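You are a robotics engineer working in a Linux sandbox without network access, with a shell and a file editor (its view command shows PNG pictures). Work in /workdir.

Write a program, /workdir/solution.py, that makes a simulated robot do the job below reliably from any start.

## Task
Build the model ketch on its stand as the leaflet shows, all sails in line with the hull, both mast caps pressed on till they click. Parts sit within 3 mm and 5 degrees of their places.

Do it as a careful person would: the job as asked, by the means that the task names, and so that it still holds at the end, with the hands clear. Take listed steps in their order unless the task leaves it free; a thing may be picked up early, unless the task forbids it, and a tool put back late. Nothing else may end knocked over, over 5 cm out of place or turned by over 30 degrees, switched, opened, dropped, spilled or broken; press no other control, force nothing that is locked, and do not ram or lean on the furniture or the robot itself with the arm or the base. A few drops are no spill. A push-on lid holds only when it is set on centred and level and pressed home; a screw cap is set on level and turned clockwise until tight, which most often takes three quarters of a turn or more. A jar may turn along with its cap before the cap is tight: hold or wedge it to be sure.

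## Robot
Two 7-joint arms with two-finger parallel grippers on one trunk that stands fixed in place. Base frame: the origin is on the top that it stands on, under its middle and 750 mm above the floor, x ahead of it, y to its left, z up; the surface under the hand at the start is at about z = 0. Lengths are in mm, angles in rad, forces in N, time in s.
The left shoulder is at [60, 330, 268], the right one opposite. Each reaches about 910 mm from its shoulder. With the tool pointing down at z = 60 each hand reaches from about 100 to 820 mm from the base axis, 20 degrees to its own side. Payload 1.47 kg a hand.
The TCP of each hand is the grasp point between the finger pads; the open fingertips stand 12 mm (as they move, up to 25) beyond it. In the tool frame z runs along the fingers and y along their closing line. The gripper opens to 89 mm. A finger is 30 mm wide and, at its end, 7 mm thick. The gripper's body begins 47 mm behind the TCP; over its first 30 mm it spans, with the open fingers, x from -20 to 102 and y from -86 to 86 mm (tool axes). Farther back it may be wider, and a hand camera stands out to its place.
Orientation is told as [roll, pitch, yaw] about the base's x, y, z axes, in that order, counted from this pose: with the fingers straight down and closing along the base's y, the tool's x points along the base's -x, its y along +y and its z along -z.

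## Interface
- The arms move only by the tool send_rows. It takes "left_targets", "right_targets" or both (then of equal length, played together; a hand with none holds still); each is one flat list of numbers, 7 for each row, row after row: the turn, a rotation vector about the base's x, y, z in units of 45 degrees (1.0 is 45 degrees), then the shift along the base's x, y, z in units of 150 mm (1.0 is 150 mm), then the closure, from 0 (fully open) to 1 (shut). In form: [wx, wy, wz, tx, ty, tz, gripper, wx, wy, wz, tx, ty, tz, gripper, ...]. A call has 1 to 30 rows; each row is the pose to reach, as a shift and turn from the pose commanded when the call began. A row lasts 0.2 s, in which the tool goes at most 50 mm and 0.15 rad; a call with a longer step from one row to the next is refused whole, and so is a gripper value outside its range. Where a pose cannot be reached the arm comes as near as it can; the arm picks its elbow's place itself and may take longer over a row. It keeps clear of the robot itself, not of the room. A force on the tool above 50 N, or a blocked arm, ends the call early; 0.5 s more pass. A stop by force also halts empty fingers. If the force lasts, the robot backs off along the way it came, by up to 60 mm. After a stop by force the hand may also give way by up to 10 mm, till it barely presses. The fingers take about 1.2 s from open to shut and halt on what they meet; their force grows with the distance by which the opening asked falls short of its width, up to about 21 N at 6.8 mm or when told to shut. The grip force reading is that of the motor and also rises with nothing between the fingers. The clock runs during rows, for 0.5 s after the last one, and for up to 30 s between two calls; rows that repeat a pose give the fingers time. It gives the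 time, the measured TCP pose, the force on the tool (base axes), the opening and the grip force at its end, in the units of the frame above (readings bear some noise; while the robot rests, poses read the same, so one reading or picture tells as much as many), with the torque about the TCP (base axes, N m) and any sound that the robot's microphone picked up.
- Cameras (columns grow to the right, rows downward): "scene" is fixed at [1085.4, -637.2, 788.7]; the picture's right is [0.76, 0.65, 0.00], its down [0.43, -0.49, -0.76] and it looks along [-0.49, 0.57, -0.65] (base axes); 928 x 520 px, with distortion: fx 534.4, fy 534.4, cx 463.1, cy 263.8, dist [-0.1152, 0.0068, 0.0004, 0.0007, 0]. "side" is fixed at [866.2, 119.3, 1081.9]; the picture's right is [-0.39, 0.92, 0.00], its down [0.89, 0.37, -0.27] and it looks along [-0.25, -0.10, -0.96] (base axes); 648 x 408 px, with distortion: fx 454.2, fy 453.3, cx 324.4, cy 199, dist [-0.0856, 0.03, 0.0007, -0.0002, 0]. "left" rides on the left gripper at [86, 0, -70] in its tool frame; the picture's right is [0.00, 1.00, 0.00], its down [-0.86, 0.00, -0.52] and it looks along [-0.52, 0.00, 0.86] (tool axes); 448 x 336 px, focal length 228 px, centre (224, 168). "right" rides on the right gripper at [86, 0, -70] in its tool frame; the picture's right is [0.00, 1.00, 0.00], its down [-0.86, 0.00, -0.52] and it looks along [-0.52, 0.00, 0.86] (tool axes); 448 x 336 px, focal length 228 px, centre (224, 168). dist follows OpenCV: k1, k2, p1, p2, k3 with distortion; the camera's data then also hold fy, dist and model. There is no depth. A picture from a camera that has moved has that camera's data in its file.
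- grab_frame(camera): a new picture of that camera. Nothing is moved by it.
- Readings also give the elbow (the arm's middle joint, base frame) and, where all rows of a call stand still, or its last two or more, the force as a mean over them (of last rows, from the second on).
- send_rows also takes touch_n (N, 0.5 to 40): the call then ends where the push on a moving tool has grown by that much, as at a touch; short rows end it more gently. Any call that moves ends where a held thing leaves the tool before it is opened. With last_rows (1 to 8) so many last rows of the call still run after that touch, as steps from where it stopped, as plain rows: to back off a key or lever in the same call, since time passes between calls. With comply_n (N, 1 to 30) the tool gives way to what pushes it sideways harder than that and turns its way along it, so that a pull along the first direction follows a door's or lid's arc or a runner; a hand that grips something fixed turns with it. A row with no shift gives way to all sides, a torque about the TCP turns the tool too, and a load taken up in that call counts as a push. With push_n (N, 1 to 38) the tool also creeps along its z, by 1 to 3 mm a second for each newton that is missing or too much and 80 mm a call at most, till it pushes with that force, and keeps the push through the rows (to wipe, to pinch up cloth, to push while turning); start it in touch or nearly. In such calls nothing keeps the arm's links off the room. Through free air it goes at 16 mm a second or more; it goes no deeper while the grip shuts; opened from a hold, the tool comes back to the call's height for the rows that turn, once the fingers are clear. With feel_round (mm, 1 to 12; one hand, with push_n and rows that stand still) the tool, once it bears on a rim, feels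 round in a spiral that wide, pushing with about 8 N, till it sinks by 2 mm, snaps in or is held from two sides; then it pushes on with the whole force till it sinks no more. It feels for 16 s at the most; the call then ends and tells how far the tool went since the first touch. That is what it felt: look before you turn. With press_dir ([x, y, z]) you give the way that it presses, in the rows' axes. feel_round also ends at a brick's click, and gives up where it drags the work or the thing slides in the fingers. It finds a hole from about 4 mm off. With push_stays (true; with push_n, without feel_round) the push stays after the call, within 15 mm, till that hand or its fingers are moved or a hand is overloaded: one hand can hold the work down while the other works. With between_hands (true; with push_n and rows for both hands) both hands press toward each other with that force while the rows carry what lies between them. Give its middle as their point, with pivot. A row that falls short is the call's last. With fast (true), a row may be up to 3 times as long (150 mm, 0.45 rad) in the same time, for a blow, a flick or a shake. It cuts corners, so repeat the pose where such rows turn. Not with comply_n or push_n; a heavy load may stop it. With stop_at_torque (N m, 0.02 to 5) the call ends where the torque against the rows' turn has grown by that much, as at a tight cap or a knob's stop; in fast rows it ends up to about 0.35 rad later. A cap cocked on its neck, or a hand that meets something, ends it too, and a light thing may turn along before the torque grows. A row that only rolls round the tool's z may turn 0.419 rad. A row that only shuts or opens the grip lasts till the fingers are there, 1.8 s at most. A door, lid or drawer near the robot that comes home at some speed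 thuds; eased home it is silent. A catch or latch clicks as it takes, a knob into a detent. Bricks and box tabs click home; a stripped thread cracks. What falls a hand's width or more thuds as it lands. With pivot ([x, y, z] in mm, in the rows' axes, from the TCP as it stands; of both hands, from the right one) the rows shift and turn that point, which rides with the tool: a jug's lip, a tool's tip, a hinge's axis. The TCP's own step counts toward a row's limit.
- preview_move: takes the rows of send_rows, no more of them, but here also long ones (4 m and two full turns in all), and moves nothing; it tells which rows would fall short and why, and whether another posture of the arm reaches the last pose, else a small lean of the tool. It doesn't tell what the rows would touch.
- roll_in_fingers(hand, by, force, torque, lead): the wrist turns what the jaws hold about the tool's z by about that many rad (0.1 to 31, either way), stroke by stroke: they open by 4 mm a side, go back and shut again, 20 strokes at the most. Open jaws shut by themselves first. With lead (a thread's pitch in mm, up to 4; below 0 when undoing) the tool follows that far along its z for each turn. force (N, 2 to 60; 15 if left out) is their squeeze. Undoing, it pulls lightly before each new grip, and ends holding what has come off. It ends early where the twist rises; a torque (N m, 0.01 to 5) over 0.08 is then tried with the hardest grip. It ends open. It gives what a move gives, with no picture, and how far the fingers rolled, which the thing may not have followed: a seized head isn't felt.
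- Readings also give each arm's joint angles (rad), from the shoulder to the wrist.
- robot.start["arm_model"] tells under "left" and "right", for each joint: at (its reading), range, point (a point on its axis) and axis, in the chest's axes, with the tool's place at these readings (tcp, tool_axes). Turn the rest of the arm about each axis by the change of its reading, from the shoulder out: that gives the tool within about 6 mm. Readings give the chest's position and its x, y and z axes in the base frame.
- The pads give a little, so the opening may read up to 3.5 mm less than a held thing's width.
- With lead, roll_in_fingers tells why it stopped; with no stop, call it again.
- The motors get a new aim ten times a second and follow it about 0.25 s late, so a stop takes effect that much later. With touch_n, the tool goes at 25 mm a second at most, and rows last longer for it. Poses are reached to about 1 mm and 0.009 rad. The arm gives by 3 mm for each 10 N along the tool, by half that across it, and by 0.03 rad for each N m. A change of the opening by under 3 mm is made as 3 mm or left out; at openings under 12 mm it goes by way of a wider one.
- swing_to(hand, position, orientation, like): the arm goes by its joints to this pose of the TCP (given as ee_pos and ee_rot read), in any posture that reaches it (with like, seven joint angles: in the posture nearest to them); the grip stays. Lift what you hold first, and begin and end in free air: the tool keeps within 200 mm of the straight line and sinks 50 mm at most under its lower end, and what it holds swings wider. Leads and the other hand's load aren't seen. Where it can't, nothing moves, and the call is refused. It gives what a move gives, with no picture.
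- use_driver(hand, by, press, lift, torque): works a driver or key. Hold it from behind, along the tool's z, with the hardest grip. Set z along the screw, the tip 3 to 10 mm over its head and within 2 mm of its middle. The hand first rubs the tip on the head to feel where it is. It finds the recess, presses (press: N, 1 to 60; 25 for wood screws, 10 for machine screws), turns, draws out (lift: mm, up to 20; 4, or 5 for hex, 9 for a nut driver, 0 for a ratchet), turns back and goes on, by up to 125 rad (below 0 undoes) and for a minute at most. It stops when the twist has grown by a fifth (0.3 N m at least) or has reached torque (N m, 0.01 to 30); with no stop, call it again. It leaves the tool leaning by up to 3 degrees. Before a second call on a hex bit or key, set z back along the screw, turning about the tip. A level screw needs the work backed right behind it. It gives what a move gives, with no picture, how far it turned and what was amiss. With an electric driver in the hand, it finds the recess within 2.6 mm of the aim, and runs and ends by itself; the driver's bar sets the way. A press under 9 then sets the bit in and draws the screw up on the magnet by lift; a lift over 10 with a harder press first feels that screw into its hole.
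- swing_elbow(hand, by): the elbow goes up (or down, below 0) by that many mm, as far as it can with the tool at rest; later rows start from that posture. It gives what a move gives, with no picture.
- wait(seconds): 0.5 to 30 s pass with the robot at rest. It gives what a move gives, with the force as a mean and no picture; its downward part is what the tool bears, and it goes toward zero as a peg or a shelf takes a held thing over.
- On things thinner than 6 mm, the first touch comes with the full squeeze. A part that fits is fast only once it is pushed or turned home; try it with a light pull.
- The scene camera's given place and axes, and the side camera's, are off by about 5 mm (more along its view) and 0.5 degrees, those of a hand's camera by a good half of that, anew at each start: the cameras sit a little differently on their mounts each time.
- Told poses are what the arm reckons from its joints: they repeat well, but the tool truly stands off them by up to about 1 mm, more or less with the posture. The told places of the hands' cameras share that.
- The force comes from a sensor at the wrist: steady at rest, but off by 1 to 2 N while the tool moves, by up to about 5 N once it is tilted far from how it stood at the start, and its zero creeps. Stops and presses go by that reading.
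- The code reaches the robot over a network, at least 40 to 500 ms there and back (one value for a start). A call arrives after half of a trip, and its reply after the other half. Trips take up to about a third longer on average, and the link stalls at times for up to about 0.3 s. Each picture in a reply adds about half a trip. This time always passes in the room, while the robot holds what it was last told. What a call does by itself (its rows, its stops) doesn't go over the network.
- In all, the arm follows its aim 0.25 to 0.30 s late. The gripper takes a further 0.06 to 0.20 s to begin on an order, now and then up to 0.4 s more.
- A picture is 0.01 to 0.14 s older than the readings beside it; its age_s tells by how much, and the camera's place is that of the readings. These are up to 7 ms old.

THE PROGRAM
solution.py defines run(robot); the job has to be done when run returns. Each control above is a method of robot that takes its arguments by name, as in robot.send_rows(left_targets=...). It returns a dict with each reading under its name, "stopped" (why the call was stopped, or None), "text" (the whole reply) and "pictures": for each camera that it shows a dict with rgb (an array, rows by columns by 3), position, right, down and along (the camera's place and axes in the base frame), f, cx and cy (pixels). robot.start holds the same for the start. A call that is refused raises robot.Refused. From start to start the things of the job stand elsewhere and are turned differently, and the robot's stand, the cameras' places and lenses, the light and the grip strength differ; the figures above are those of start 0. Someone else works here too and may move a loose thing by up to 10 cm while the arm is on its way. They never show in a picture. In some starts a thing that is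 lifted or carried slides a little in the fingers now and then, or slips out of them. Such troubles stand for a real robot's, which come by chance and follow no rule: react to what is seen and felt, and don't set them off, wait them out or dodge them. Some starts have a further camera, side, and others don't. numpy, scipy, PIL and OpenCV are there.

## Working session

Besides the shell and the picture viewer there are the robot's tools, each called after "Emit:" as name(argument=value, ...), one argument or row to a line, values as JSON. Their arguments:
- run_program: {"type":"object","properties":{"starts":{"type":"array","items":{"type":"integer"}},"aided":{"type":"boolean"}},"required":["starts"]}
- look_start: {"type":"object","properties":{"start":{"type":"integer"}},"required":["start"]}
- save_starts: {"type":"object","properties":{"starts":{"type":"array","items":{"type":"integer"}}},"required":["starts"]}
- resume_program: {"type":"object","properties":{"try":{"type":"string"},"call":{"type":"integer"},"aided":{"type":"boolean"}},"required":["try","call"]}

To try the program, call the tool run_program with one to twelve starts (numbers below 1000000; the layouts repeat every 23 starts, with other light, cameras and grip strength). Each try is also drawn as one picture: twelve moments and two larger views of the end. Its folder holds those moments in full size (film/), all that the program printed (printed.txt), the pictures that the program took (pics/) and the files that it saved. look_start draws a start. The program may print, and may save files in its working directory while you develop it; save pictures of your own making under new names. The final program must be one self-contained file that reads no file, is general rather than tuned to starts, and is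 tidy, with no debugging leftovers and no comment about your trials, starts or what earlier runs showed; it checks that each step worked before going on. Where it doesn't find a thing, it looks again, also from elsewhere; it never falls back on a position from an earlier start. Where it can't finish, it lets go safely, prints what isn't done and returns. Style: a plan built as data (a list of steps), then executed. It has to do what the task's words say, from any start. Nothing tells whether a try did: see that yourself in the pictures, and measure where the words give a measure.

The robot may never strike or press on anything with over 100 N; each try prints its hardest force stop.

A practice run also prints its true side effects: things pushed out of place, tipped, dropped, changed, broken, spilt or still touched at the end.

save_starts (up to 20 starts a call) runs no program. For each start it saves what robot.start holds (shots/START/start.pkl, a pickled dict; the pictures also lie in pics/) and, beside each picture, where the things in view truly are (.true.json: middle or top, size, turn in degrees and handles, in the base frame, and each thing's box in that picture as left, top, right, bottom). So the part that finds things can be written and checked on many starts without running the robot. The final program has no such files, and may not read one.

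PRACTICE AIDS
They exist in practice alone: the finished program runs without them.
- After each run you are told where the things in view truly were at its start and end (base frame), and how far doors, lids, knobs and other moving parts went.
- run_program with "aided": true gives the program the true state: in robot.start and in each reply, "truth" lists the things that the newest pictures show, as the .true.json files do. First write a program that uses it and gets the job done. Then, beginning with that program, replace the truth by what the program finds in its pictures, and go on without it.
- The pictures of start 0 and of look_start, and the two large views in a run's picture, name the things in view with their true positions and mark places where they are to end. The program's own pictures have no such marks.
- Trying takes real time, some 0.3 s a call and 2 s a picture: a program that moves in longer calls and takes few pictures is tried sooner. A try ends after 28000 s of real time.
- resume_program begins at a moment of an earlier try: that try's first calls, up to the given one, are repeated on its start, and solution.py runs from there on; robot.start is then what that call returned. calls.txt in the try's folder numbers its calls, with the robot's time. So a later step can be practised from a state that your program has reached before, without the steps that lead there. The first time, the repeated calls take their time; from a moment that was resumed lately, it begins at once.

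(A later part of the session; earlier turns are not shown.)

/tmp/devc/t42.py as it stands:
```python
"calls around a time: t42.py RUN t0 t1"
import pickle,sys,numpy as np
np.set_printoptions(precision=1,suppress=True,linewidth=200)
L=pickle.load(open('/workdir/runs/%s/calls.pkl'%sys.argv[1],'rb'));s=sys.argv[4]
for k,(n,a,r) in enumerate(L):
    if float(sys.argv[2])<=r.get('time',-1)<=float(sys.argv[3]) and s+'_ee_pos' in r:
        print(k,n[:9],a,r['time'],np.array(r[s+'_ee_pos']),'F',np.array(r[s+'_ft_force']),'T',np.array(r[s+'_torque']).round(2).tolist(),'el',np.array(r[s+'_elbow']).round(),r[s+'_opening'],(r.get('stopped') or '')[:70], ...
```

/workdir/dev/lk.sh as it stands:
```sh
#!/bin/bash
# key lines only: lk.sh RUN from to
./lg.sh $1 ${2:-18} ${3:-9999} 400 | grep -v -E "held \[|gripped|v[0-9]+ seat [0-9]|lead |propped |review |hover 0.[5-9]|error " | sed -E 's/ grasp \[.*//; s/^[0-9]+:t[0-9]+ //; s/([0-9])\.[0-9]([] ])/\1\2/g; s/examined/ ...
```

```bash
cd /workdir/dev; ./lk.sh 037_start71 | head -30 | cut -c1-200; grep -n "found" ../runs/037_start71/log.txt | cut -c1-200; ls ../runs/037_start71; cat show.py | head -40
```

```text
v19 ex dinghy ground 2 0.48 (0.49) at [552. -24. 19] hd 107 tilt 0 TRUE [551, -22, 19] -78 0
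v19 handy? dinghy None
v19 stopovers [98, 11] enough 30
v19 take dinghy left cost 5 tilt 0
v20 hover 0.44 at [551 -24 19] hd 107 tilt 0 TRUE [551, -22, 19] -78 0
v26 ex cabin ground 2 0.47 (0.54) at [ 547 -444. 25] hd 114 tilt 0 TRUE [547, -444, 25] 115 0
v26 handy? cabin None
v26 stopovers [16] enough 28
v26 take cabin right cost 13 tilt 7
v31 handy? mizzen cap 14
v33 ex red hull ground 2 0.86 (0.87) at [ 675 -379 28] hd 89 tilt 0 TRUE [675, -380, 28] 90 0
v33 take red hull right cost 0 tilt 0
v40 fed True short -0 rel [ 0 0 -0]
v42 ex red hull seat 2 0.78 (0.78) at [ 500 -158 57] hd 89 tilt 1 TRUE [500, -160, 58] 90 0
v42 == fit blue hull
v44 ex blue hull ground 2 0.55 (0.55) at [713. 96 35] hd -89 tilt 0 TRUE [713, 96, 34] -90 0
v44 take blue hull left cost 1 tilt 0
v51 fed True short -0 rel [ 0. -0 -0]
v53 ex blue hull seat 2 0.61 (0.61) at [ 500 -161 88] hd 89 tilt 0 TRUE [500, -160, 88] 90 0
v53 == fit rudder
v55 ex rudder holder 2 0.65 (0.65) at [ 600 -502 48] hd 89 tilt 2 TRUE [600, -502, 49] 90 3
v55 take rudder right cost 5 tilt 3
v62 fed True short 0 rel [-0 -0 0]
v64 ex rudder seat 2 0.60 (0.64) at [ 500 -310. 78] hd 89 tilt 2 TRUE [500, -310, 78] 90 3
v64 == fit bowsprit
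v66 ex bowsprit holder 2 0.67 (0.67) at [600 159 25] hd 90 tilt 0 TRUE [600, 160, 25] -30 90
v66 take bowsprit left cost 8 tilt 0
v73 fed True short -0 rel [-0 -0 -0]
v75 ex bowsprit seat 2 0.63 (0.64) at [501 2 91] hd 90 tilt 0 TRUE [501, 2, 91] -145 90
v75 == fit cask
8:[150/47 t164 c99 v17] found red hull 0.76 at [ 676.  -378.8   26.4] hd 90.0 tilt 0.7 TRUE [675.0, -380.0, 28.0] 90.0 0
9:[150/47 t164 c99 v17] found blue hull 0.45 at [712.7  97.7  33. ] hd -89.3 tilt 0.4 TRUE [713.0, 96.0, 34.0] -90.0 0
10:[225/75 t164 c99 v17] found dinghy 0.60 at [552.  -21.3  19.7] hd 102.3 tilt 0.4 TRUE [551.0, -22.0, 19.0] -78.0 0
11:[225/75 t164 c99 v17] found cabin 0.54 at [ 547.8 -444.4   25.6] hd 115.4 tilt 0.2 TRUE [547.0, -444.0, 25.0] 115.0 0
12:[225/75 t164 c99 v17] found hatch 0.50 at [628.2 -68.4  17.5] hd 0.9 tilt 0.2 TRUE [628.0, -69.0, 18.0] 2.0 0
13:[225/75 t164 c99 v17] found cask 0.49 at [598.7  19.3  20.6] hd -0.1 tilt 0.1 TRUE [599.0, 18.0, 21.0] -69.0 0
14:[225/75 t164 c99 v17] found lifebuoy 0.35 at [ 559.1 -351.5   15.5] hd -0.1 tilt 0.0 TRUE [558.0, -351.0, 15.0] -149.0 0
15:[225/75 t164 c99 v17] found mizzen cap 0.31 at [598.4 267.9  18.4] hd 34.4 tilt 90.0 TRUE [598.0, 269.0, 18.0] 29.0 90
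16:[225/75 t164 c99 v17] found main cap 0.26 at [599.1  17.9  20.5] hd -0.0 tilt 0.1 TRUE [598.0, 269.0, 18.0] 29.0 90
calls.pkl
calls.txt
film
film.png
log.txt
meta.pks
pics
printed.txt
solution.py
"show.py RUN 'v1,v2' 'names' [scale w h lines]"
from devlib import *
SH={'stand':STAND,'board':BOARD,'holders':HOLDERS,'leaflet':LEAFLET,**{n:k.shape for n,k in KINDS.items()}}
def bodies_at(L,k):
    return {n:Body(p,SH[n],n,c) for n,(p,c,*_) in L[k]['state']['bodies'].items() if p is not None}
if __name__=='__main__':
    L,V=load_meta(sys.argv[1]);ks=eval('['+sys.argv[2]+']');names=sys.argv[3].split(',')
    a=[float(x) for x in sys.argv[4:]]+[None]*5;sc=a[0] or 3;w=int(a[1] or 150);h=int(a[2] or 130);mode=a[3] if a[3] is not None else 2
    ims=[];lab=[]
    for k in ks:
        k,j=k if isinstance(k,tuple) else (k,k)
        B=bodies_at(L,j);bs=[B[n] for n in names if n in B and B[n].carrier in (None,V[k].side)]
        for lines in {2:(False,True),1:(True,),0:(False,)}[mode]:
            ims.append(overlay(V[k],bs,fingers_of(V[k]),sc,(w,h),1.25,lines));lab.append(k)
    tile(ims,int(a[4] or max(1,1800//(w*sc))),'/workdir/v/a.png',1,lab)
```

```bash
cd /workdir/dev; cat p7_find.py
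```

```text
# ---------------------------------------------------------------- finding things

HOP = 7.0  # from how high a small part may be let go, if the fingers are in the way when it is turned over


def find_tray(view):
    tray = Body(None, TRAY)
    seeds = [shift(x, y, BOARD_HEIGHT) @ turn(EZ, a)
             for x in range(400, 701, 100) for y in range(-250, 251, 100) for a in range(70, 111, 2)]
    best = [pose for _, pose in sweep(tray, [view], (), seeds, (50, 50, 0), 1.7)[:4]]
    score = seek(tray, [view], (), best, (8, 8, 0), (5, 5, 0.5, 0.2, 0.2, 1), 4)
    note(f"tray {score:.2f} {tray.pose[:3, 3].round(1)}")
    return tray.pose


def find_leaflet(views, tray):
    leaflet = Body(None, LEAFLET)
    seeds = [tray @ shift(x, y, -BOARD_HEIGHT) @ turn(EZ, a)
             for x in (-100, 0, 100) for y in (150, 250) for a in range(-114, -65, 2)]
    best = [pose for _, pose in sweep(leaflet, views, (), seeds, (50, 50, 0), 1.4)[:4]]
    score = seek(leaflet, views, (), best, (8, 8, 0), (5, 5, 0.5, 0.2, 0.2, 1), 4)
    note(f"leaflet {score:.2f} {leaflet.pose[:3, 3].round(1)}")
    return leaflet.pose


@cache
def rests_of(kind, tumbled):
    """The directions in a part's frame that may point down when it lies on a flat top. Untumbled, only round ones lie on their sides."""
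    if kind.rests:
        return kind.rests
    corners = kind.shape.corners - kind.shape.centroid
    faces = ConvexHull(corners).equations
    likes = likes_of(kind)[:, :3, :3]
    rocked = unit(circle(0, 0, 7, 1, 12))
    found = []
    for *down, depth in faces[np.argsort(-faces[:, 3])]:
        steady = (apply(align(EZ, down), rocked) @ corners.T).max(1).min() > -depth
        if steady and depth > 2.5 * faces[:, 3].max() and all((likes @ down @ other).max() < 0.9 for other in found):
            found.append(np.array(down))
    return [rest for rest in found if tumbled or rest[2] < -0.99 or kind.symmetry == ROUND and rest[2] < 0.9]


def levelled(kind, pose):
    """The pose nearest to a given one in which a part can lie on a flat top."""
    downs = [(pose @ like)[:3, :3] @ rest for rest in rests_of(kind, True) for like in likes_of(kind)]
    return about(apply(pose, kind.shape.middle), align(min(downs, key=lambda down: down[2]), -EZ)) @ pose


def lowered(shape, pose, level):
    return shift(z=level - apply(pose, shape.corners)[:, 2].min()) @ pose


def leaning(tray, shape, pose):
    """The poses in which a thing that lies level near the board's edge might lean on that edge instead."""
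    middle = apply(pose, shape.middle)
    local = apply(inv(tray), middle) - BOARD.middle
    beyond = np.abs(local[:2]) - BOARD.size[:2] / 2
    out = tray[:3, beyond.argmax()] * np.sign(local[beyond.argmax()])
    if not -8 < beyond.max() < ((middle - apply(pose, shape.corners)) @ out).max() + 6:
        return []
    return [lowered(shape, about(middle, turn(np.cross(EZ, out), a)) @ pose, tray[2, 3] - BOARD_HEIGHT) for a in range(0, 50, 7)]


def recognise(part, views, blockers, tray, poses, reach):
    """Fits a loose part where it lies best, about one of the level poses. Gives its agreement."""
    levels = np.unique(ground(tray, apply(poses[0], part.shape.middle) + circle(0, 0, 0, reach + 6)))
    flat = [lowered(part.shape, pose, level) for pose in poses for level in levels]
    tilted = [other for pose in poses for other in leaning(tray, part.shape, pose)]
    found = [(seek(part, views, blockers, flat, (reach, reach, 0), (3, 3, 0.5, 0.7, 0.7, 4)), part.pose)]
    if tilted:
        found.append((seek(part, views, blockers, tilted, (reach, reach, 0), (3, 3, 1, 4, 4, 4)) - 0.03, part.pose))
    if len(views) > 1:
        found.append((seek(part, views, blockers, [max(found, key=first)[1]], (3, 3, 6), (3, 3, 3, 6, 6, 4)) - 0.07, part.pose))
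    score, part.pose = max(found, key=first)
    return score


def spun(part, pose, degrees):
    return [about(apply(pose, part.shape.middle), turn(EZ, a)) @ pose for a in degrees]


def strangeness(kind, pose, tints):
    """How much tints speak against a part that lies like this, on the scale of agreements."""
    under = np.clip(0.5 - pose[2, 2], 0, 1)
    tint = (1 - under, under) @ kind.tints
    spread = np.array([0.25, 0.05, 0.09]) + np.abs(tint) * (0, 0.15, 0.1) + np.ptp(kind.tints, axis=0) * under * (1.1 - under)
    return 0.03 * (((tints - tint) / spread) ** 2).sum(-1).clip(max=20)


def tint_of(body, views, blockers):
    """The mean tint of the pixels in which a body should show."""
    seen = [np.zeros((1, 3))]
    for view in views:
        points = apply(view.place(body), body.shape.skin[0])
        hidden = obscured(np.zeros(3), points, [*blockers, *fingers_of(view)], view.place)
        v, u = np.nonzero(view.cover([body]))
        nearest = cKDTree(view.pixels(points)).query(np.c_[u, v])[1]
        seen.append(view.tints()[v, u][~hidden[nearest]])
    return np.concatenate(seen).mean(0)


class Chart:
    """The table as views show it from above, less what known bodies cover."""

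    def __init__(self, views, known, centre, reach, pitch):
        self.spots = apply(centre, grid((*reach, 0), pitch)).reshape(2 * int(reach[1] / pitch) + 1, -1, 3)
        self.axes, self.pitch = centre[:3, :2], pitch
        self.layers = [(view, view.tints(), 1 - cv2.dilate(view.cover([*known, *fingers_of(view)]), np.ones((5, 5)))) for view in views]
        self.levels = {}

    def level(self, z):
        """The grain and the tints at a height."""
        if z not in self.levels:
            spots, total, weight = self.spots * (1, 1, 0) + EZ * z, 0, 0.02
            for view, tints, free in self.layers:
                pixels, rays = view.project(spots), view.pose[:3, 3] - spots
                steepness = unit(rays)[..., 2] ** 8 * (300 / rays[..., 2]) ** 2
                share = np.float32(view.sample(pixels, free) * view.inside(pixels) * steepness)[..., None]
                grain = cv2.GaussianBlur(grain_of(view.sample(pixels)), (0, 0), 0.8)
                total, weight = total + np.dstack([grain, view.sample(pixels, tints)]) * share, weight + share
            self.levels[z] = cv2.split(total / weight)
        return self.levels[z]

    def match(self, kind, pose):
        """How well the chart shows a part that lies like this, for each spot under its middle."""
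        shape, half = kind.shape, int(kind.shape.radius / self.pitch) + 2
        middle = apply(pose, shape.middle)

        def pixels(points):
            return (apply(pose, points) - middle) @ self.axes / self.pitch + half

        index = shape.outline(apply(inv(pose), middle + 400 * EZ))
        tangents = shape.tangents[index] @ pose[:3, :3].T @ self.axes
        lengths = np.linalg.norm(tangents, axis=1) * shape.lengths[index]
        if lengths.sum() < 20:
            return np.full(self.spots.shape[:2], -np.inf)
        edges = np.zeros((2 * half + 1, 2 * half + 1, 2), np.float32)
        np.add.at(edges, tuple(pixels(shape.points[index]).round().astype(int).T[::-1]),
                  -grain_across(unit(tangents)) * lengths[:, None] / (lengths.sum() + 20))
        face = paint(np.zeros(edges.shape[:2], np.float32), [pixels(solid.corners) for solid in shape.solids])
        layers = self.level(4 * round(np.average(apply(pose, shape.points[index])[:, 2], weights=lengths) / 4))
        found = [cv2.filter2D(layer, -1, kernel, borderType=cv2.BORDER_CONSTANT)
                 for layer, kernel in zip(layers, [*cv2.split(edges), *[face / face.sum()] * 3])]
        return found[0] + found[1] - 0.5 * strangeness(kind, pose, np.dstack(found[2:]))

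    def guesses(self, kind, rests, levels, count):
        """The likeliest poses of a part that lies at one of the levels."""
        shape = kind.shape
        poses = [lowered(shape, pose, level) for level in levels
                 for pose in postures(kind, np.zeros(3), rests, min(20, 130 * self.pitch / shape.radius))]
        best, which = np.full(self.spots.shape[:2], -np.inf), np.zeros(self.spots.shape[:2], int)
        for k, pose in enumerate(poses):
            scores = self.match(kind, pose)
            which[scores > best] = k
            best = np.maximum(best, scores)
        peaks = np.argwhere(best == cv2.dilate(best, np.ones((11, 11))))
        peaks = peaks[np.argsort(-best[tuple(peaks.T)])[:count]]
        return [(best[v, u], shift(*(self.spots[v, u] - apply(poses[which[v, u]], shape.middle))[:2]) @ poses[which[v, u]]) for v, u in peaks]


class Stain:
    """For each pixel of a view, how much it has a shape's colours rather than that of the ground: from -1 to 1."""

    def __init__(self, view, shape, known):
        self.view, self.colours = view, shape.facets[2]
        self.free = 1 - cv2.dilate(view.cover([*known, *fingers_of(view)]), np.ones((3, 3)))
        weights = np.float32((0.4, 1, 1))
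        tints, board = view.tints().clip((0, -9, -9)) * weights, view.cover([Body(view.tray, BOARD)]) > 0
        table = np.median(tints[~board & (self.free > 0)], 0) if self.free[~board].any() else 0
        strange, self.layers = np.linalg.norm(tints - table * ~board[..., None], axis=2), {}
        for colour in set(self.colours):
            unlike = np.min([np.linalg.norm(tints - HUES[name] * weights, axis=2) for name in colour.split(" and ")], 0)
            self.layers[colour] = np.float32((strange - unlike) / (strange + unlike + 0.05) * self.free)

    def at(self, points):
        """The values at the shape's facets, which are given in the camera's frame, one row for each pose."""
        pixels = self.view.pixels(points)
        values = np.zeros(pixels.shape[:2], np.float32)
        for colour, layer in self.layers.items():
            values[:, self.colours == colour] = self.view.sample(pixels[:, self.colours == colour], layer)
        return values * self.view.inside(pixels)

    def anywhere(self, points):
        """The values for any of the colours, at points given in the base frame."""
        pixels = self.view.project(points)
        return self.view.sample(pixels, np.max(list(self.layers.values()), 0)) * self.view.inside(pixels)


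def colouring(part, views, known):
    """How much a part shows in its own colours where it is believed to be, from -1 to 1."""
    points, normals, _ = part.shape.facets
    total, weight = 0, 1
    for view in views:
        place = view.place(part)
        spots = apply(place, points)
        facing = -dot(normals @ place[:3, :3].T, unit(spots))[:, 0].clip(max=0) * view.inside(view.pixels(spots))
        total, weight = total + Stain(view, part.shape, known).at(spots[None])[0] @ facing, weight + facing.sum()
    return total / weight


class Swarm:
    """Finds a part that may lean at any angle: many poses close in on the pixels that have its colours and edges."""

    def __init__(self, shape, views, known, tray):
        self.shape, self.tray, self.dice = shape, tray, np.random.default_rng()
        self.stains = [Stain(view, shape, known) for view in views]

    def scores(self, turns, middles, blur):
        shape, total = self.shape, 0
        spots, normals = (np.float32(values) for values in (shape.facets[0] - shape.centroid, shape.facets[1]))
        edges = np.arange(0, len(shape.points), 1 + len(shape.points) // 150)
        points, tangents, sides = (np.float32(values[edges]) for values in (shape.points - shape.centroid, shape.tangents, shape.normals))
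        for stain in self.stains:
            view = stain.view
            axes = np.float32(turns.transpose(0, 2, 1) @ view.pose[:3, :3])
            places = np.float32(apply(inv(view.pose), middles))[:, None]
            eyes = np.float32(unit(-places @ axes.transpose(0, 2, 1))[:, 0])
            total += 2 * (stain.at(spots @ axes + places) * (eyes @ normals.T).clip(0)).mean(1)
            front, back = (eyes @ sides[:, k].T > 0 for k in (0, 1))
            pixels = view.pixels(points @ axes + places)
            along = view.pixels((points + tangents) @ axes + places) - pixels
            du, dv = along[..., 0], along[..., 1]
            lengths = np.hypot(du, dv) + 1e-6
            shown = ((front != back) | front & shape.sharp[edges]) * view.inside(pixels)
            grain = view.sample(pixels, view.grain(blur))
            support = (grain[..., 0] * (dv * dv - du * du) - grain[..., 1] * 2 * du * dv) / lengths
            total += 0.5 * (support * shown * view.sample(pixels, stain.free)).sum(1) / ((lengths * shown).sum(1) + 5)
        low = (turns[:, 2] @ spots.T).min(1) + middles[:, 2] - ground(self.tray, middles)
        return total / len(self.stains) - 0.02 * (-3 - low).clip(0) - 0.002 * (low - 10).clip(0)

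    def settle(self, middles):
        """The best pose that a swarm finds, starting with the part's centroid at the given points."""
        turns = Rotation.random(len(middles), self.dice).as_matrix()
        for step, blur, count in ((1, 3, 1200), (0.6, 3, 700), (0.35, 2, 400), (0.2, 1.5, 200), (0.1, 1.0, 100)):
            scores = self.scores(turns, middles, blur)
            for _ in range(10):
                sizes = step * self.dice.uniform(0.2, 1, (len(middles), 1))
                other_turns = Rotation.from_rotvec(self.dice.normal(0, 0.45, middles.shape) * sizes).as_matrix() @ turns
                other_middles = middles + self.dice.normal(0, 0.12 * self.shape.radius + 2, middles.shape) * sizes
                axes = unit(self.dice.normal(0, self.shape.size, middles[::5].shape))  # some try it the other way round
                other_turns[::5], other_middles[::5] = turns[::5] @ Rotation.from_rotvec(np.pi * axes).as_matrix(), middles[::5]
                others = self.scores(other_turns, other_middles, blur)
                better = others > scores
                turns[better], middles[better], scores[better] = other_turns[better], other_middles[better], others[better]
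                best = np.argsort(-scores)[np.arange(count) % int(0.7 * count)]
                turns, middles, scores = turns[best], middles[best], scores[best]
        return shift(*middles[0]) @ turn(Rotation.from_matrix(turns[0]).as_rotvec()) @ shift(*-self.shape.centroid)

    def guesses(self, centre, reach, count):
        """Poses with the part's centroid in a box round a centre. Each is begun away from where the earlier ones ended."""
        spots = apply(centre, self.dice.uniform(-1, 1, (200, 300, 3)) * reach)
        votes = sum(stain.anywhere(spots) for stain in self.stains).ravel()
        spots = spots.reshape(-1, 3)
        votes[spots[:, 2] < ground(self.tray, spots)] = -np.inf
        for _ in range(count):
            pose = self.settle(self.dice.choice(spots[np.argsort(-votes)[:600]], 2000))
            votes -= 0.2 * len(self.stains) * (np.linalg.norm(spots - apply(pose, self.shape.centroid), axis=1) < 0.5 * self.shape.radius)
            yield pose


def likeness(part, views, blockers):
    """How much the views speak for a part's being where it is believed to be.

    Its tint counts fully only if it stands loose. A loose one is also doubted if most of it would be hidden,
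    and a fallen one if it would have the colour of the ground.
    """
    loose = part.support == "ground"
    doubt = strangeness(part.kind, part.pose, tint_of(part, views, blockers)) * (1 if loose and not part.tumbled else 0.4)
    if loose and part.tumbled:
        doubt += 0.6 * max(0, -0.1 - colouring(part, views, blockers))
    shown, whole = (sum(view.support(part, STILL, hiding, 0)[1] for view in views) for hiding in (blockers, ()))
    return agreement([(view, part) for view in views], blockers)[0] * (min(1, shown / (0.75 * whole + 1)) if loose else 1) - doubt


def postures(kind, middle, rests, step):
    """The ways in which a part may lie with its middle at a point."""
    return [shift(*middle) @ turn(EZ, a) @ align(rest, -EZ) @ shift(*-kind.shape.middle) for rest in rests
            for a in np.arange(0, 360 / kind.symmetry if abs(rest[2]) > 0.99 else 360, step)]


def candidates(kind, tumbled, views, known, tray, centre, reach):
    """The places round a centre where a part of a kind may lie, with their likenesses, the best first."""
    part, rests, large, found = Part(None, kind.shape, kind=kind, tumbled=tumbled), rests_of(kind, tumbled), kind.large, []
    chart = Chart(views, known, centre, reach, 3.5 if large else 2)
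    for _, guess in chart.guesses(kind, rests, np.unique(ground(tray, chart.spots)), 4 if large else 6):
        middle = apply(guess, kind.shape.middle)
        showing = sorted((view for view in views if view.shows(middle[None])[0]), key=lambda view: view.remoteness(middle))[:4]
        if showing:
            poses = spun(part, guess, (-2, 0, 2, 178, 180, 182)) if large else postures(kind, middle, rests, 20)
            recognise(part, showing, known, tray, poses, 14 if large else 9)
            found.append((likeness(part, showing, known), part.pose))
    if tumbled and large:
        for part.pose in Swarm(kind.shape, views, known, tray).guesses(shift(z=40) @ centre, (*reach, 60), 4):
            seek(part, views, known, [part.pose], (4, 4, 4), PROPPED)
            found.append((likeness(part, views, known) - 0.07, part.pose))
    return sorted(found, key=first, reverse=True)


def lead_of_best(part, believed, views, blockers, tray):
    """Fits a loose part near a pose. Tells by how much that fit is better than one the other way round."""
    kind = part.kind
    if kind.large:
        poses = spun(part, levelled(kind, believed), range(-6, 7, 2))
    else:
        poses = postures(kind, apply(believed, kind.shape.middle), rests_of(kind, part.tumbled), 12)
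    best = recognise(part, views, blockers, tray, poses, 7), part.pose
    axes = (EZ, *part.pose[:3, :2].T) if part.tumbled and not kind.rests else (EZ,)
    turned = [levelled(kind, about(apply(best[1], kind.shape.middle), turn(axis, 180)) @ best[1]) for axis in axes]
    turned = [pose for pose in turned if mismatch(kind, pose, best[1]) > 90]
    rival = (recognise(part, views, blockers, tray, turned, 5), part.pose) if turned else (0, None)
    found = sorted([best, rival], key=first, reverse=True)
    if part.tumbled and (kind.large or found[0][0] < kind.sure):
        poses = [believed, *Swarm(kind.shape, views, blockers, tray).guesses(believed @ shift(*part.shape.centroid), 10 + 0.4 * part.shape.radius, 2)]
        score = seek(part, views, blockers, poses, (4, 4, 4), PROPPED) - 0.07
        note(f"    propped {score:.2f}")
        if score > found[0][0]:
            found.insert(0, (score + 0.04, part.pose))
    part.pose = found[0][1]
    note(f"    lead {best[0]:.2f} {rival[0]:.2f}")
    return found[0][0] - found[1][0]


def free_places(part, rest, tray, bodies, shoulders):
    """Poses in which a part could be set down on one of its sides, on the board or before it; roomy and near ones first."""
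    kind, shape, ranked = part.kind, part.shape, []
    things = cKDTree(Room(tray, bodies).points[:, :2])
    spots = apply(tray, grid((470, 286, 0), 26) + (15, 96, 0))
    spots = spots[(spots[:, 0] > 280) & ((np.abs(apply(inv(tray), spots)[:, :2]) > (280, 0)).all(1) | (ground(tray, spots) > 1))]
    spots[:, 2] = ground(tray, spots)
    distances = np.linalg.norm((spots[:, None] - shoulders)[..., :2], axis=2)
    reach = (np.abs(distances.min(1) - 430) / 80) ** 2 + np.linalg.norm(spots - middle_of(part), axis=1) / 250
    for pose in postures(kind, np.zeros(3), [rest], 30):
        pose = lowered(shape, turn(EZ, heading(tray)) @ pose, 0)
        shadow = np.unique(np.round(apply(pose, shape.skin[0])[:, :2] / 10), axis=0) * 10
        gaps = things.query(spots[:, None, :2] + shadow, distance_upper_bound=50)[0].min(1)
        costs = np.where(gaps > 16, reach + ((50 - gaps).clip(0) / 15) ** 2, np.inf)
        for _ in range(5):
            k = costs.argmin()
            ranked.append((costs[k], shift(*spots[k]) @ pose))
            costs[np.linalg.norm(spots - spots[k], axis=1) < 120] = np.inf
    return [pose for cost, pose in sorted(ranked, key=first)[:36] if cost < np.inf]


def slides(part, tray, bodies, shoulders):
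    """Shifts by which a part could be pushed along the ground, those to roomy places first."""
    points = Room(tray, bodies).points
    skin, ranked, dice = apply(part.pose, part.shape.skin[0]), [], np.random.default_rng()
    things = cKDTree(points[points[:, 2] > skin[:, 2].min() + 2, :2])
    walls = cKDTree(points[points[:, 2] > skin[:, 2].min() + 2])
    for way in unit(circle(0, 0, 0, 1, 16)):
        least = min(3, walls.query(skin)[0].min()) - 0.5
        for distance in range(3, 130, 3):
            moved = skin + way * distance
            middle = moved.mean(0)
            if walls.query(moved, distance_upper_bound=5)[0].min() < least or middle[0] > max(skin[:, 0].mean(), tray[0, 3] + 200):
                break
            if distance % 30 == 0:
                gaps = things.query(moved[:, :2], distance_upper_bound=70)[0].clip(max=70)
                reach = np.linalg.norm((middle - shoulders)[:, :2], axis=1).min()
                cost = ((reach - 450) / 60) ** 2 + 5 * (np.ptp(ground(tray, moved)) > 0) + distance / 20 - gaps.min() / 2 - gaps.mean() / 3
                ranked.append((cost + dice.normal(0, 2), way * distance))
    return [move for _, move in sorted(ranked, key=first)[:30]]


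def pushes(part, way):
    """Poses of the shut hand from which its fingertips would push a part along a way, with their costs."""
    skin = apply(part.pose, part.shape.skin[0])
    base = apply(part.pose, part.shape.centroid) * (1, 1, 0) + EZ * skin[:, 2].min()
    line = (skin - base)[np.abs((skin - base) @ np.cross(EZ, way)) < 10]
    frame, poses, costs = turn(EZ * np.arctan2(way[1], way[0])), [], []
    for tilt, toward, yaw in itertools.product((0, 25, 45, 65), range(0, 360, 45), range(0, 360, 90)):
        pose = frame @ turn(apply(turn(EZ, toward), EX), tilt) @ turn(EZ, yaw) @ TOOL_DOWN @ shift(z=-finger_tip(0))
        dip = apply(pose, hand_corners(0))[:, 2].min()
        for height, back in itertools.product((1, 4, 12), (11, 20, 30)):
            met = line[line[:, 2] > 1.3 * height + 1.2]
            if len(met) and (tilt or not toward):
                poses.append(shift(*base + way * ((met @ way).min() - back) + EZ * (height - dip)) @ pose)
                costs.append((tilt / 30) ** 2 + 2 * (yaw % 180 == 0) + back / 10 + abs(height - 4) / 4)
    return np.reshape(poses, (-1, 4, 4)), np.random.default_rng().normal(costs, 0.5)


def toppling(part, pose):
    """A pose just above a given one from which a part falls into that. It leans toward the way the part lies now."""
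    axis = np.cross(pose[:3, :3] @ part.pose[2, :3], EZ)
    leans = [about(apply(pose, part.shape.centroid), turn(axis, a)) @ pose for a in range(0, 60, 3)]
    lows = np.array([apply(lean, part.shape.corners)[:, 2].min() for lean in leans])
    return lowered(part.shape, leans[int(0.6 * lows.argmin())], lows[0] + HOP)
```

```bash
cd /workdir/dev; python show.py 037_start71 '231,232,(215,232),(229,232)' 'main cap,board,leaflet,holders' 2 220 170 2 4; ls ../runs/037_start71/pics | head -3
```

```text
000_left.json
000_left.png
000_right.json
```

View /workdir/v/a.png

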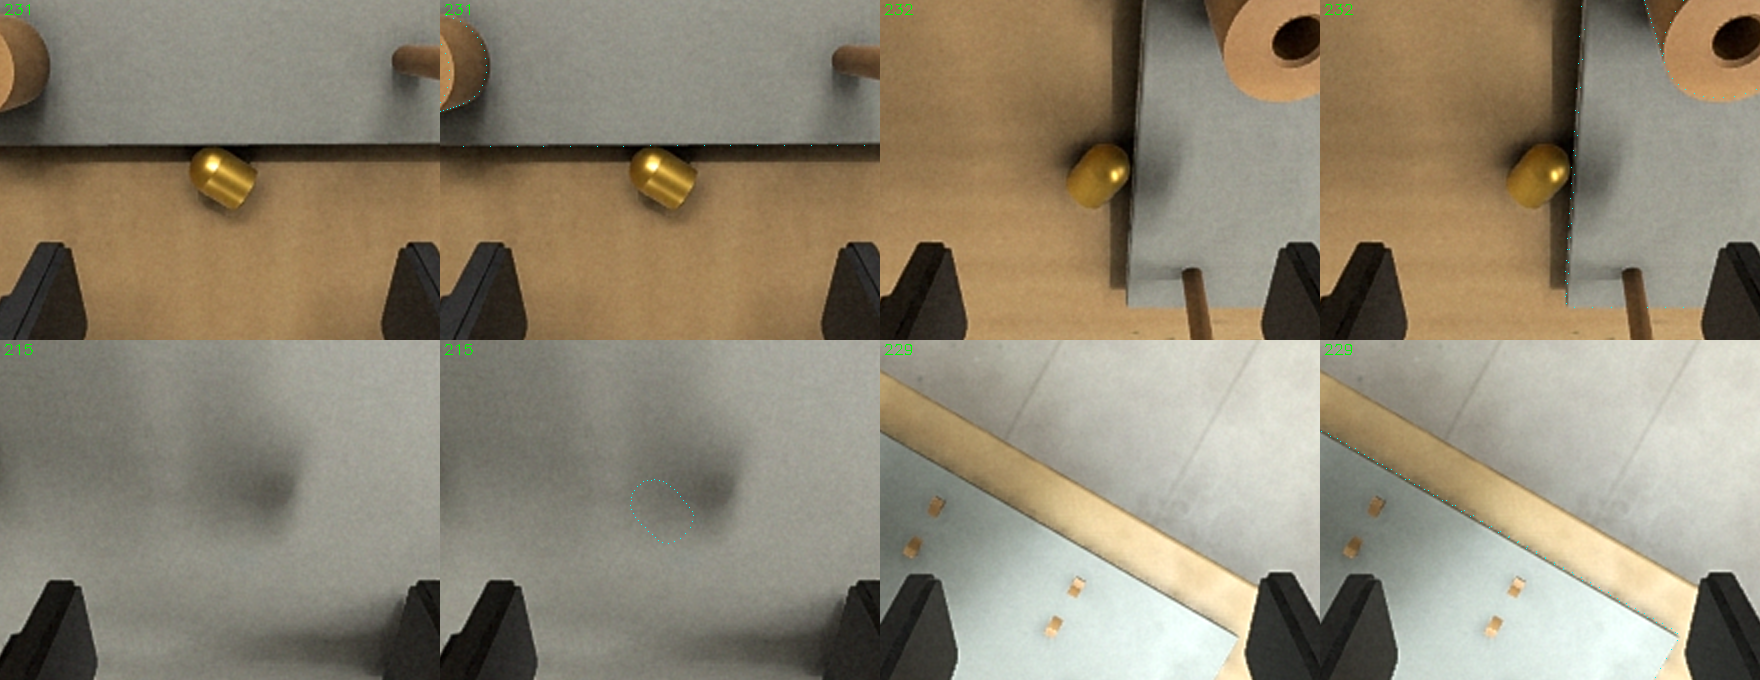

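```bash
cd /workdir/dev; grep -n "v237\]" ../runs/037_start71/log.txt | cut -c1-220; cat t42.py; grep -n -i "cap" p2_parts.py
```

```text
385:[1360/283 t1916 c1393 v237]     lead 0.61 0.31
386:[1360/283 t1916 c1393 v237]   examined main cap ground 2 views 0.57 (0.61) at [463.5 280.4   7.7] hd -120.9 tilt 90.0 TRUE [501.0, -263.0, 205.0] -179.0 1
387:[1364/287 t1916 c1393 v237]   handy? main cap None
388:[1389/311 t1916 c1393 v237]     reach in left 8.0 tilt 65
389:[1397/311 t1950 c1395 v237]   shove main cap by [-34.  83.   0.] at [463.5 280.4   7.7] hd -120.9 tilt 90.0 TRUE [501.0, -263.0, 205.0] -179.0 1
import pickle,sys
L=pickle.load(open('/workdir/runs/%s/calls.pkl'%sys.argv[1],'rb'));side=sys.argv[2]
for a in sys.argv[3:]:
  a,b=map(int,a.split(':'))
  for i in range(a,b):
    n,k,r=L[i]
    if r.get(side+'_ee_pos'): print(i,n[:5],k,r.get(side+'_ee_pos'),r.get(side+'_opening'),r.get(side+'_ft_force'),(r.get('stopped') or '')[:70])
  print()
153:CAP = Shape(lathe(0, [(0, DOME_RADIUS), *[(DOME[2] + DOME_RADIUS * np.sin(a), DOME_RADIUS * np.cos(a)) for a in np.radians((0, 27, 54, 78))]], "brass"),
182:    "mizzen cap": Kind(CAP, [Pinch((0, 0, 7), 15.1), Pinch((0, 0, 9.5), 19, EZ, 4), Makeshift((0, 0, 11), 15.1, cost=1)], ROUND,
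185:KINDS["main cap"] = KINDS["mizzen cap"]
192:    "main cap": (-0.42, 0.2, 0.7),
```

```bash
cd /workdir/dev; cat p2_parts.py | sed -n 60,222p
```

```text
    sure: float = 0.42  # the likeness from which no better fit need be looked for
    in_hand: float = 0.42  # the agreement that it has in the hand, if it is plainly seen there
    tints: np.ndarray = None  # seen from above and from below

    @property
    def large(self):
        return self.shape.radius > 40

    @property
    def broad(self):
        return bool(np.median(self.shape.size) > 60)

    @property
    def least(self):
        """The least likeness that it has in its seat."""
        return 0.33 if self.large else 0.15

    @property
    def swivels(self):
        return self.sheet is not None


def waterline(stern, bow, beam, transom, stem, z):
    u = np.linspace(-1, 1, 21)
    half = np.where(u < 0, beam - (beam - transom) * np.abs(u) ** 2.25, beam - (beam - stem) * np.abs(u) ** 2.6)
    side = np.c_[np.interp(u, (-1, 1), (stern, bow)), -half, np.full(21, z)]
    return np.r_[side, side[::-1] * (1, -1, 1)]


def lens(length, width, z):
    u = np.linspace(-1, 1, 13)
    side = np.c_[u * length, -0.3 - width * (1 - np.abs(u) ** 2.28), np.full(13, z)]
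    return np.r_[side, side[::-1] * (1, -1, 1)]


def mast(height):
    shape = Shape(lathe(0, [(0, 1.7), (4, 3.85), (height - 24, 3.85)], "orange"),
                  lathe(0, [(height - 24, 3.85), (height - 4, 3.85), (height, 1.7)], "white"))
    return shape, [Pinch((0, 0, height - 20), 7.7), Pinch((0, 0, height - 50), 7.7, cost=0.5), Makeshift((0, 0, 0.3 * height), 7.7, cost=2)]


def spar(start, end, radius):
    start, end = (np.array([x, 0, z]) for x, z in (start, end))
    return lathe(0, [(0, radius), (np.linalg.norm(end - start), radius)], "orange", pose=shift(*start) @ align(EZ, end - start))


def sail(height, sheet, colour):
    spars = [spar(*sheet[:2], 1.9), spar(*sheet[2:], 2.4)] if len(sheet) == 4 else []
    shape = Shape(lathe(0, [(0, 6.8), (height, 6.8)], colour), mark(circle(0, 0, height, 4.3)), mark(circle(0, 0, 0, 4.3)[::-1]),
                  plate(sheet, 1.6, colour), *spars)
    lying = Makeshift((0, 0, 4), 13.6, EX, 3) if spars else Makeshift((0, 0, height / 2), height, EZ, 3)
    faces = [Pinch((x * share, 0, z + (1 - share) * (height / 2 - z)), 3.2, cost=9) for x, z in sheet[1:-1] for share in (0.6, 0.8)]
    return shape, [Pinch((0, 0, height - 12), 13.6), Pinch((0, 0, height - 30), 13.6, cost=0.3), lying, *faces]


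def hollow(x, y):
    return mark(rectangle(-x, x, -y, y, 0)[::-1])


def hull_pinches(z, width):
    return [Pinch((-3, 0, z), width, skews=range(-24, 25, 8)), *[Pinch((x, 0, z), width, cost=3) for x in (-28, 22)]]


ROUND = 24
CANVAS = "cream and white"
LYING = turn(EY, 90)
RED_TOP = (-142, 154, 27, 11.9, 0.4)
RED_HULL = Shape(
    Solid([waterline(-125, 115, 9, 4, 0.4, 0), waterline(-137, 148, 23.5, 10, 0.4, 15), waterline(*RED_TOP, 25)],
          "red", drawn=False),
    mark(waterline(*RED_TOP, 25)), *[lathe(x, [(25, 4), (33.6, 4), (35, 2.5)], "brass") for x in (-70, 60)], spacing=3)
BLUE_HULL = Shape(
    Solid([waterline(*RED_TOP, -22), waterline(-155.3, 163.6, 29.2, 16.9, 2.2, 0)], "deal and blue"),
    box(-148.5, -137.5, 5.5, 0, 12.5, "brass"), mark(rectangle(-147.3, -138.7, -4.3, 4.3, 12.5)),
    *[lathe(x, [(0, 7.8), (24, 7.8)], "brass") for x in (-95, 50)], *[mark(circle(x, 0, 24, 5.5)) for x in (-95, 50)],
    box(-76, -48, 11, 0, 4, "teak"), lathe(-29, [(0, 2.9), (8.4, 2.9)], "teak"), box(1, 25, 5, 0, 4, "teak"),
    box(69, 83, 7, 0, 4, "teak"), box(93.4, 112.6, 4.1, 0, 15.4, "brass"), box(116, 120, 6, 0, 10.3, "brass"),
    box(128, 152, 6.5, 0, 10.4, "brass"), spacing=2.5)
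RUDDER = Shape(
    box(-3, 3, 3, 0, 14.6, "orange"), box(-25.4, 7.7, 5.8, 14.6, 26, "white"),
    lathe(0, [(7.7, 2.1), (30.6, 2.1)], "orange", pose=shift(z=23.1) @ LYING),
    plate([(-23, 14.6), (-34.7, -24.2), (-32.8, -41), (-11.7, -41), (-11.7, 14.6)], 2, "red"))
BOWSPRIT = Shape(
    Solid([apply(LYING, rectangle(-w, w, -w, w, z)) for z, w in ((0, 2.7), (2, 4), (61, 4))], "orange"),
    lathe(0, [(61, 3.8), (79, 3)], "orange", pose=LYING), lathe(0, [(79, 3), (94.5, 2.5)], "white", pose=LYING))
CABIN = Shape(box(-18.3, 18.3, 15.4, 0, 19.4, "teak and white"), lathe(0, [(19.4, 3.2), (28, 3.2)], "brass"), hollow(14.8, 11.8))
HATCH = Shape(Solid([rectangle(-w, w, -w, w, z) for z, w in ((0, 10.9), (11.8, 10.9), (14, 9.8))], "green"), hollow(7.8, 7.8))
DINGHY = Shape(Solid([lens(26.8, 11.3, 0), lens(26.3, 11.4, 7.8), lens(23.7, 8.25, 13.5), lens(20.5, 0.4, 17.3)], "yellow"),
               hollow(12.8, 5.8))
CASK = Shape(lathe(0, [(0, 7.8), (6, 8), (14, 8), (19.9, 7.15)], "oak"), mark(circle(0, 0, 0, 3.7)[::-1]))
BUOY = Shape(lathe(0, [(4.2 * (1 - np.cos(a)), 7.7 + 4.2 * np.sin(a)) for a in np.linspace(0, np.pi, 7)], "scarlet and white"),
             mark(circle(0, 0, 5, 3.7)))
DOME, DOME_RADIUS = (0, 0, 11.5), 7.45
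CAP = Shape(lathe(0, [(0, DOME_RADIUS), *[(DOME[2] + DOME_RADIUS * np.sin(a), DOME_RADIUS * np.cos(a)) for a in np.radians((0, 27, 54, 78))]], "brass"),
            mark(circle(0, 0, 0, 5.8)[::-1]))
FORESAIL = Shape(box(-8, 8, 1.5, 0, 21, CANVAS), plate([(-39.4, 23), (99.5, 17), (-39.3, 151.1)], 1.5, CANVAS))

KINDS = {
    "red hull": Kind(RED_HULL, [*hull_pinches(22, 54), Makeshift((-3, 0, 16), 48, cost=3), Makeshift((60, 0, 30), 8, EX, 8)],
                     entry=12, sure=0.6, in_hand=0.6),
    "blue hull": Kind(BLUE_HULL, [*hull_pinches(-3, 57.8), Makeshift((-3, 0, -18), 55.4, cost=3), Makeshift((50, 0, 14), 15.6, EX, 5)],
                      entry=10, sure=0.48, in_hand=0.48),
    "rudder": Kind(RUDDER, [Pinch((-8, 0, 21), 11.8), *[Makeshift((-22.9, y, -28), 22.6, EX, 3) for y in (-2, 2)],
                            Makeshift((24, 0, 23.1), 4.2, EZ, 6), Makeshift((-21, 0, -20), 4, cost=6)],
                   entry=12.5, berth=(-7, 0, 0), holder=shift(-335, -100, 45), draw=15, firm=0.9),
    "bowsprit": Kind(BOWSPRIT, [Pinch((54, 0, 1), 8)], entry=32, way=(-1, 0, 0), holder=shift(277, -100, 14), rests=(-EZ,)),
    "cask": Kind(CASK, [Pinch((0, 0, 12), 16.1), Pinch((0, 0, 16), 16.1, cost=1), Pinch((0, 0, 10), 20, EZ, 2)], ROUND, entry=8.4),
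    "cabin": Kind(CABIN, [Pinch((0, 0, 11), 30.8), Pinch((0, 0, 11), 36.6, EX, 1)], 2, entry=5, sure=0.36),
    "dinghy": Kind(DINGHY, [Pinch((0, 0, 7), 23.8), Pinch((0, 0, 6), 53, EX, 2), Makeshift((0, 0, 3), 23.8, cost=1)], 2, entry=5),
    "hatch": Kind(HATCH, [Pinch((0, 0, 8), 22.1), *[Makeshift((5, 0, z), 22.1, cost=1) for z in (3, 10)]], 4, entry=5),
    "lifebuoy": Kind(BUOY, [Pinch((0, 0, 4.2), 23.8), Makeshift((0, 0, 4.7), 23.8)], ROUND, entry=9, play=12, rests=(-EZ,), sure=0.36),
    "short mast": Kind(*mast(120), ROUND, entry=24, holder=shift(-380, -25, 0), draw=24, pivot=(0, 0, 12)),
    "long mast": Kind(*mast(196), ROUND, entry=24, holder=shift(410, -25, 0), draw=24, pivot=(0, 0, 12)),
    "small sail": Kind(*sail(80, [(-6, 12.7), (-83.1, 14), (-56.5, 104.6), (-6, 77.4)], "tan"), entry=96,
                       holder=shift(-245, 5, 0), draw=80, pivot=(0, 0, 40), sheet=(-52, 0, 92), sure=0.52),
    "large sail": Kind(*sail(94, [(-6, 13.5), (-127, 16), (-89.8, 130.3), (-6, 90.8)], "tan"), entry=172,
                       holder=shift(-220, 90, 0), draw=94, pivot=(0, 0, 40), sheet=(-78, 0, 118), sure=0.52),
    "topsail": Kind(*sail(63, [(-6, 3.3), (-84.1, 41), (-6, 62)], CANVAS), entry=78,
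                    holder=shift(410, 90, 0), draw=63, pivot=(0, 0, 40), sheet=(-70, 0, 34), sure=0.52),
    "foresail": Kind(FORESAIL, [*[Pinch((x, 0, z), 3) for x, z in ((15, 80), (35, 60), (-5, 100))], Makeshift((70, 0, 30), 3, cost=4),
                                *[Makeshift((0, y, 7), 16, EX, 3) for y in (-1.5, 1.5)]], entry=16,
                     holder=shift(270, 10, 0), draw=16, sure=0.52),
    "mizzen cap": Kind(CAP, [Pinch((0, 0, 7), 15.1), Pinch((0, 0, 9.5), 19, EZ, 4), Makeshift((0, 0, 11), 15.1, cost=1)], ROUND,
                       entry=12, snap=2.5, play=12),
}
KINDS["main cap"] = KINDS["mizzen cap"]

TINTS = {  # brightness, redness and yellowness, as logarithms and counted from the board's grey
    "red hull": (-0.2, 0.7, 0.4), "blue hull": (-0.16, 0.19, 0.38), "rudder": (-0.1, 0.2, 0.22), "bowsprit": (-0.18, 0.32, 0.64),
    "cask": (-0.34, 0.22, 0.37), "cabin": (-0.3, 0.19, 0.17), "dinghy": (-0.15, 0.18, 1.02), "hatch": (-0.42, -0.42, 0.04),
    "lifebuoy": (-0.13, 0.42, 0.42), "short mast": (-0.15, 0.28, 0.55), "long mast": (-0.15, 0.28, 0.6),
    "small sail": (-0.65, 0.55, 0.68), "large sail": (-0.65, 0.55, 0.68), "topsail": (0, 0.07, 0.17), "foresail": (0, 0.07, 0.17),
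    "main cap": (-0.42, 0.2, 0.7),
}
UNDERSIDE_TINTS = {"blue hull": (-0.55, -0.31, -0.59), "cabin": (0.3, 0.02, 0.04)}
for name, tint in TINTS.items():
    KINDS[name].tints = np.array([tint, UNDERSIDE_TINTS.get(name, tint)])

HUES = {  # the tints of plain colours, in which brightness counts only where it exceeds the board's
    "white": (0.35, 0.02, 0.03), "cream": (0, 0.07, 0.18), "deal": (0, 0.19, 0.39), "oak": (0, 0.26, 0.43), "teak": (0, 0.3, 0.22),
    "brass": (0, 0.22, 0.8), "orange": (0, 0.4, 0.9), "yellow": (0, 0.2, 1.15), "tan": (0, 0.68, 0.76), "red": (0, 0.72, 0.42),
    "scarlet": (0, 0.7, 0.7), "green": (0, -0.45, 0.05), "blue": (0, -0.31, -0.59),
}

BOARD_HEIGHT = 11.0
BOARD = Shape(box(-405, 435, 170, -BOARD_HEIGHT, 0, "grey", -50), spacing=8)
BOARD_RIM = Shape(*[box(x - 4, x + 4, 174, -BOARD_HEIGHT, 5, None, -50) for x in (-405, 435)],
                  *[box(-405, 435, 4, -BOARD_HEIGHT, 5, None, y) for y in (-220, 120)], spacing=50)
STAND = Shape(box(-99.5, 99.5, 39.6, 0, 17.3, "slate"),
              *[lathe(x, [(17.3, 9.6), (30, 7.7)], "brass") for x in (-45, 45)],
              *[lathe(x, [(30, 3.4), (40.5, 3.4), (42, 2.2)], "brass") for x in (-45, 45)], spacing=3)
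TRAY = Shape(*BOARD.solids, *STAND.solids, spacing=6)
HOLDERS = Shape(
    *[lathe(x, [(0, 13), (24, 13)], "teak", -25) for x in (-380, 410)], box(-342.8, -327.2, 7.6, 0, 57, "teak", -100),
    box(256.7, 283.3, 7.4, 0, 16, "teak", 10), *[box(x - 3, x + 3, 11, 0, 10, "teak", -100) for x in (291, 335)],
    *[lathe(x, [(0, 3.8), (height, 3.8)], "teak", y, drawn=False)
      for x, y, height in ((-245, 5, 60), (-220, 90, 60), (410, 90, 50))])
LEANING = turn(EY, 63.2)
LEAFLET_RIM = Shape(box(-170, 15, 225, 0, 6, None), spacing=50)
LEAFLET = Shape(Solid([apply(LEANING, rectangle(-303, 0, -210.4, 210.4, z)) for z in (-3, 0)], "white"),
                box(-165, 0, 212, 0, 2, "white", drawn=False),
                *[mark(apply(LEANING, rectangle(-98.5 - 87.6 * row, -10.9 - 87.6 * row, 100 * column, 100 * column + 100, 0.1)))
                  for row in range(3) for column in range(-2, 2) if (row + column) % 2], spacing=8)
```

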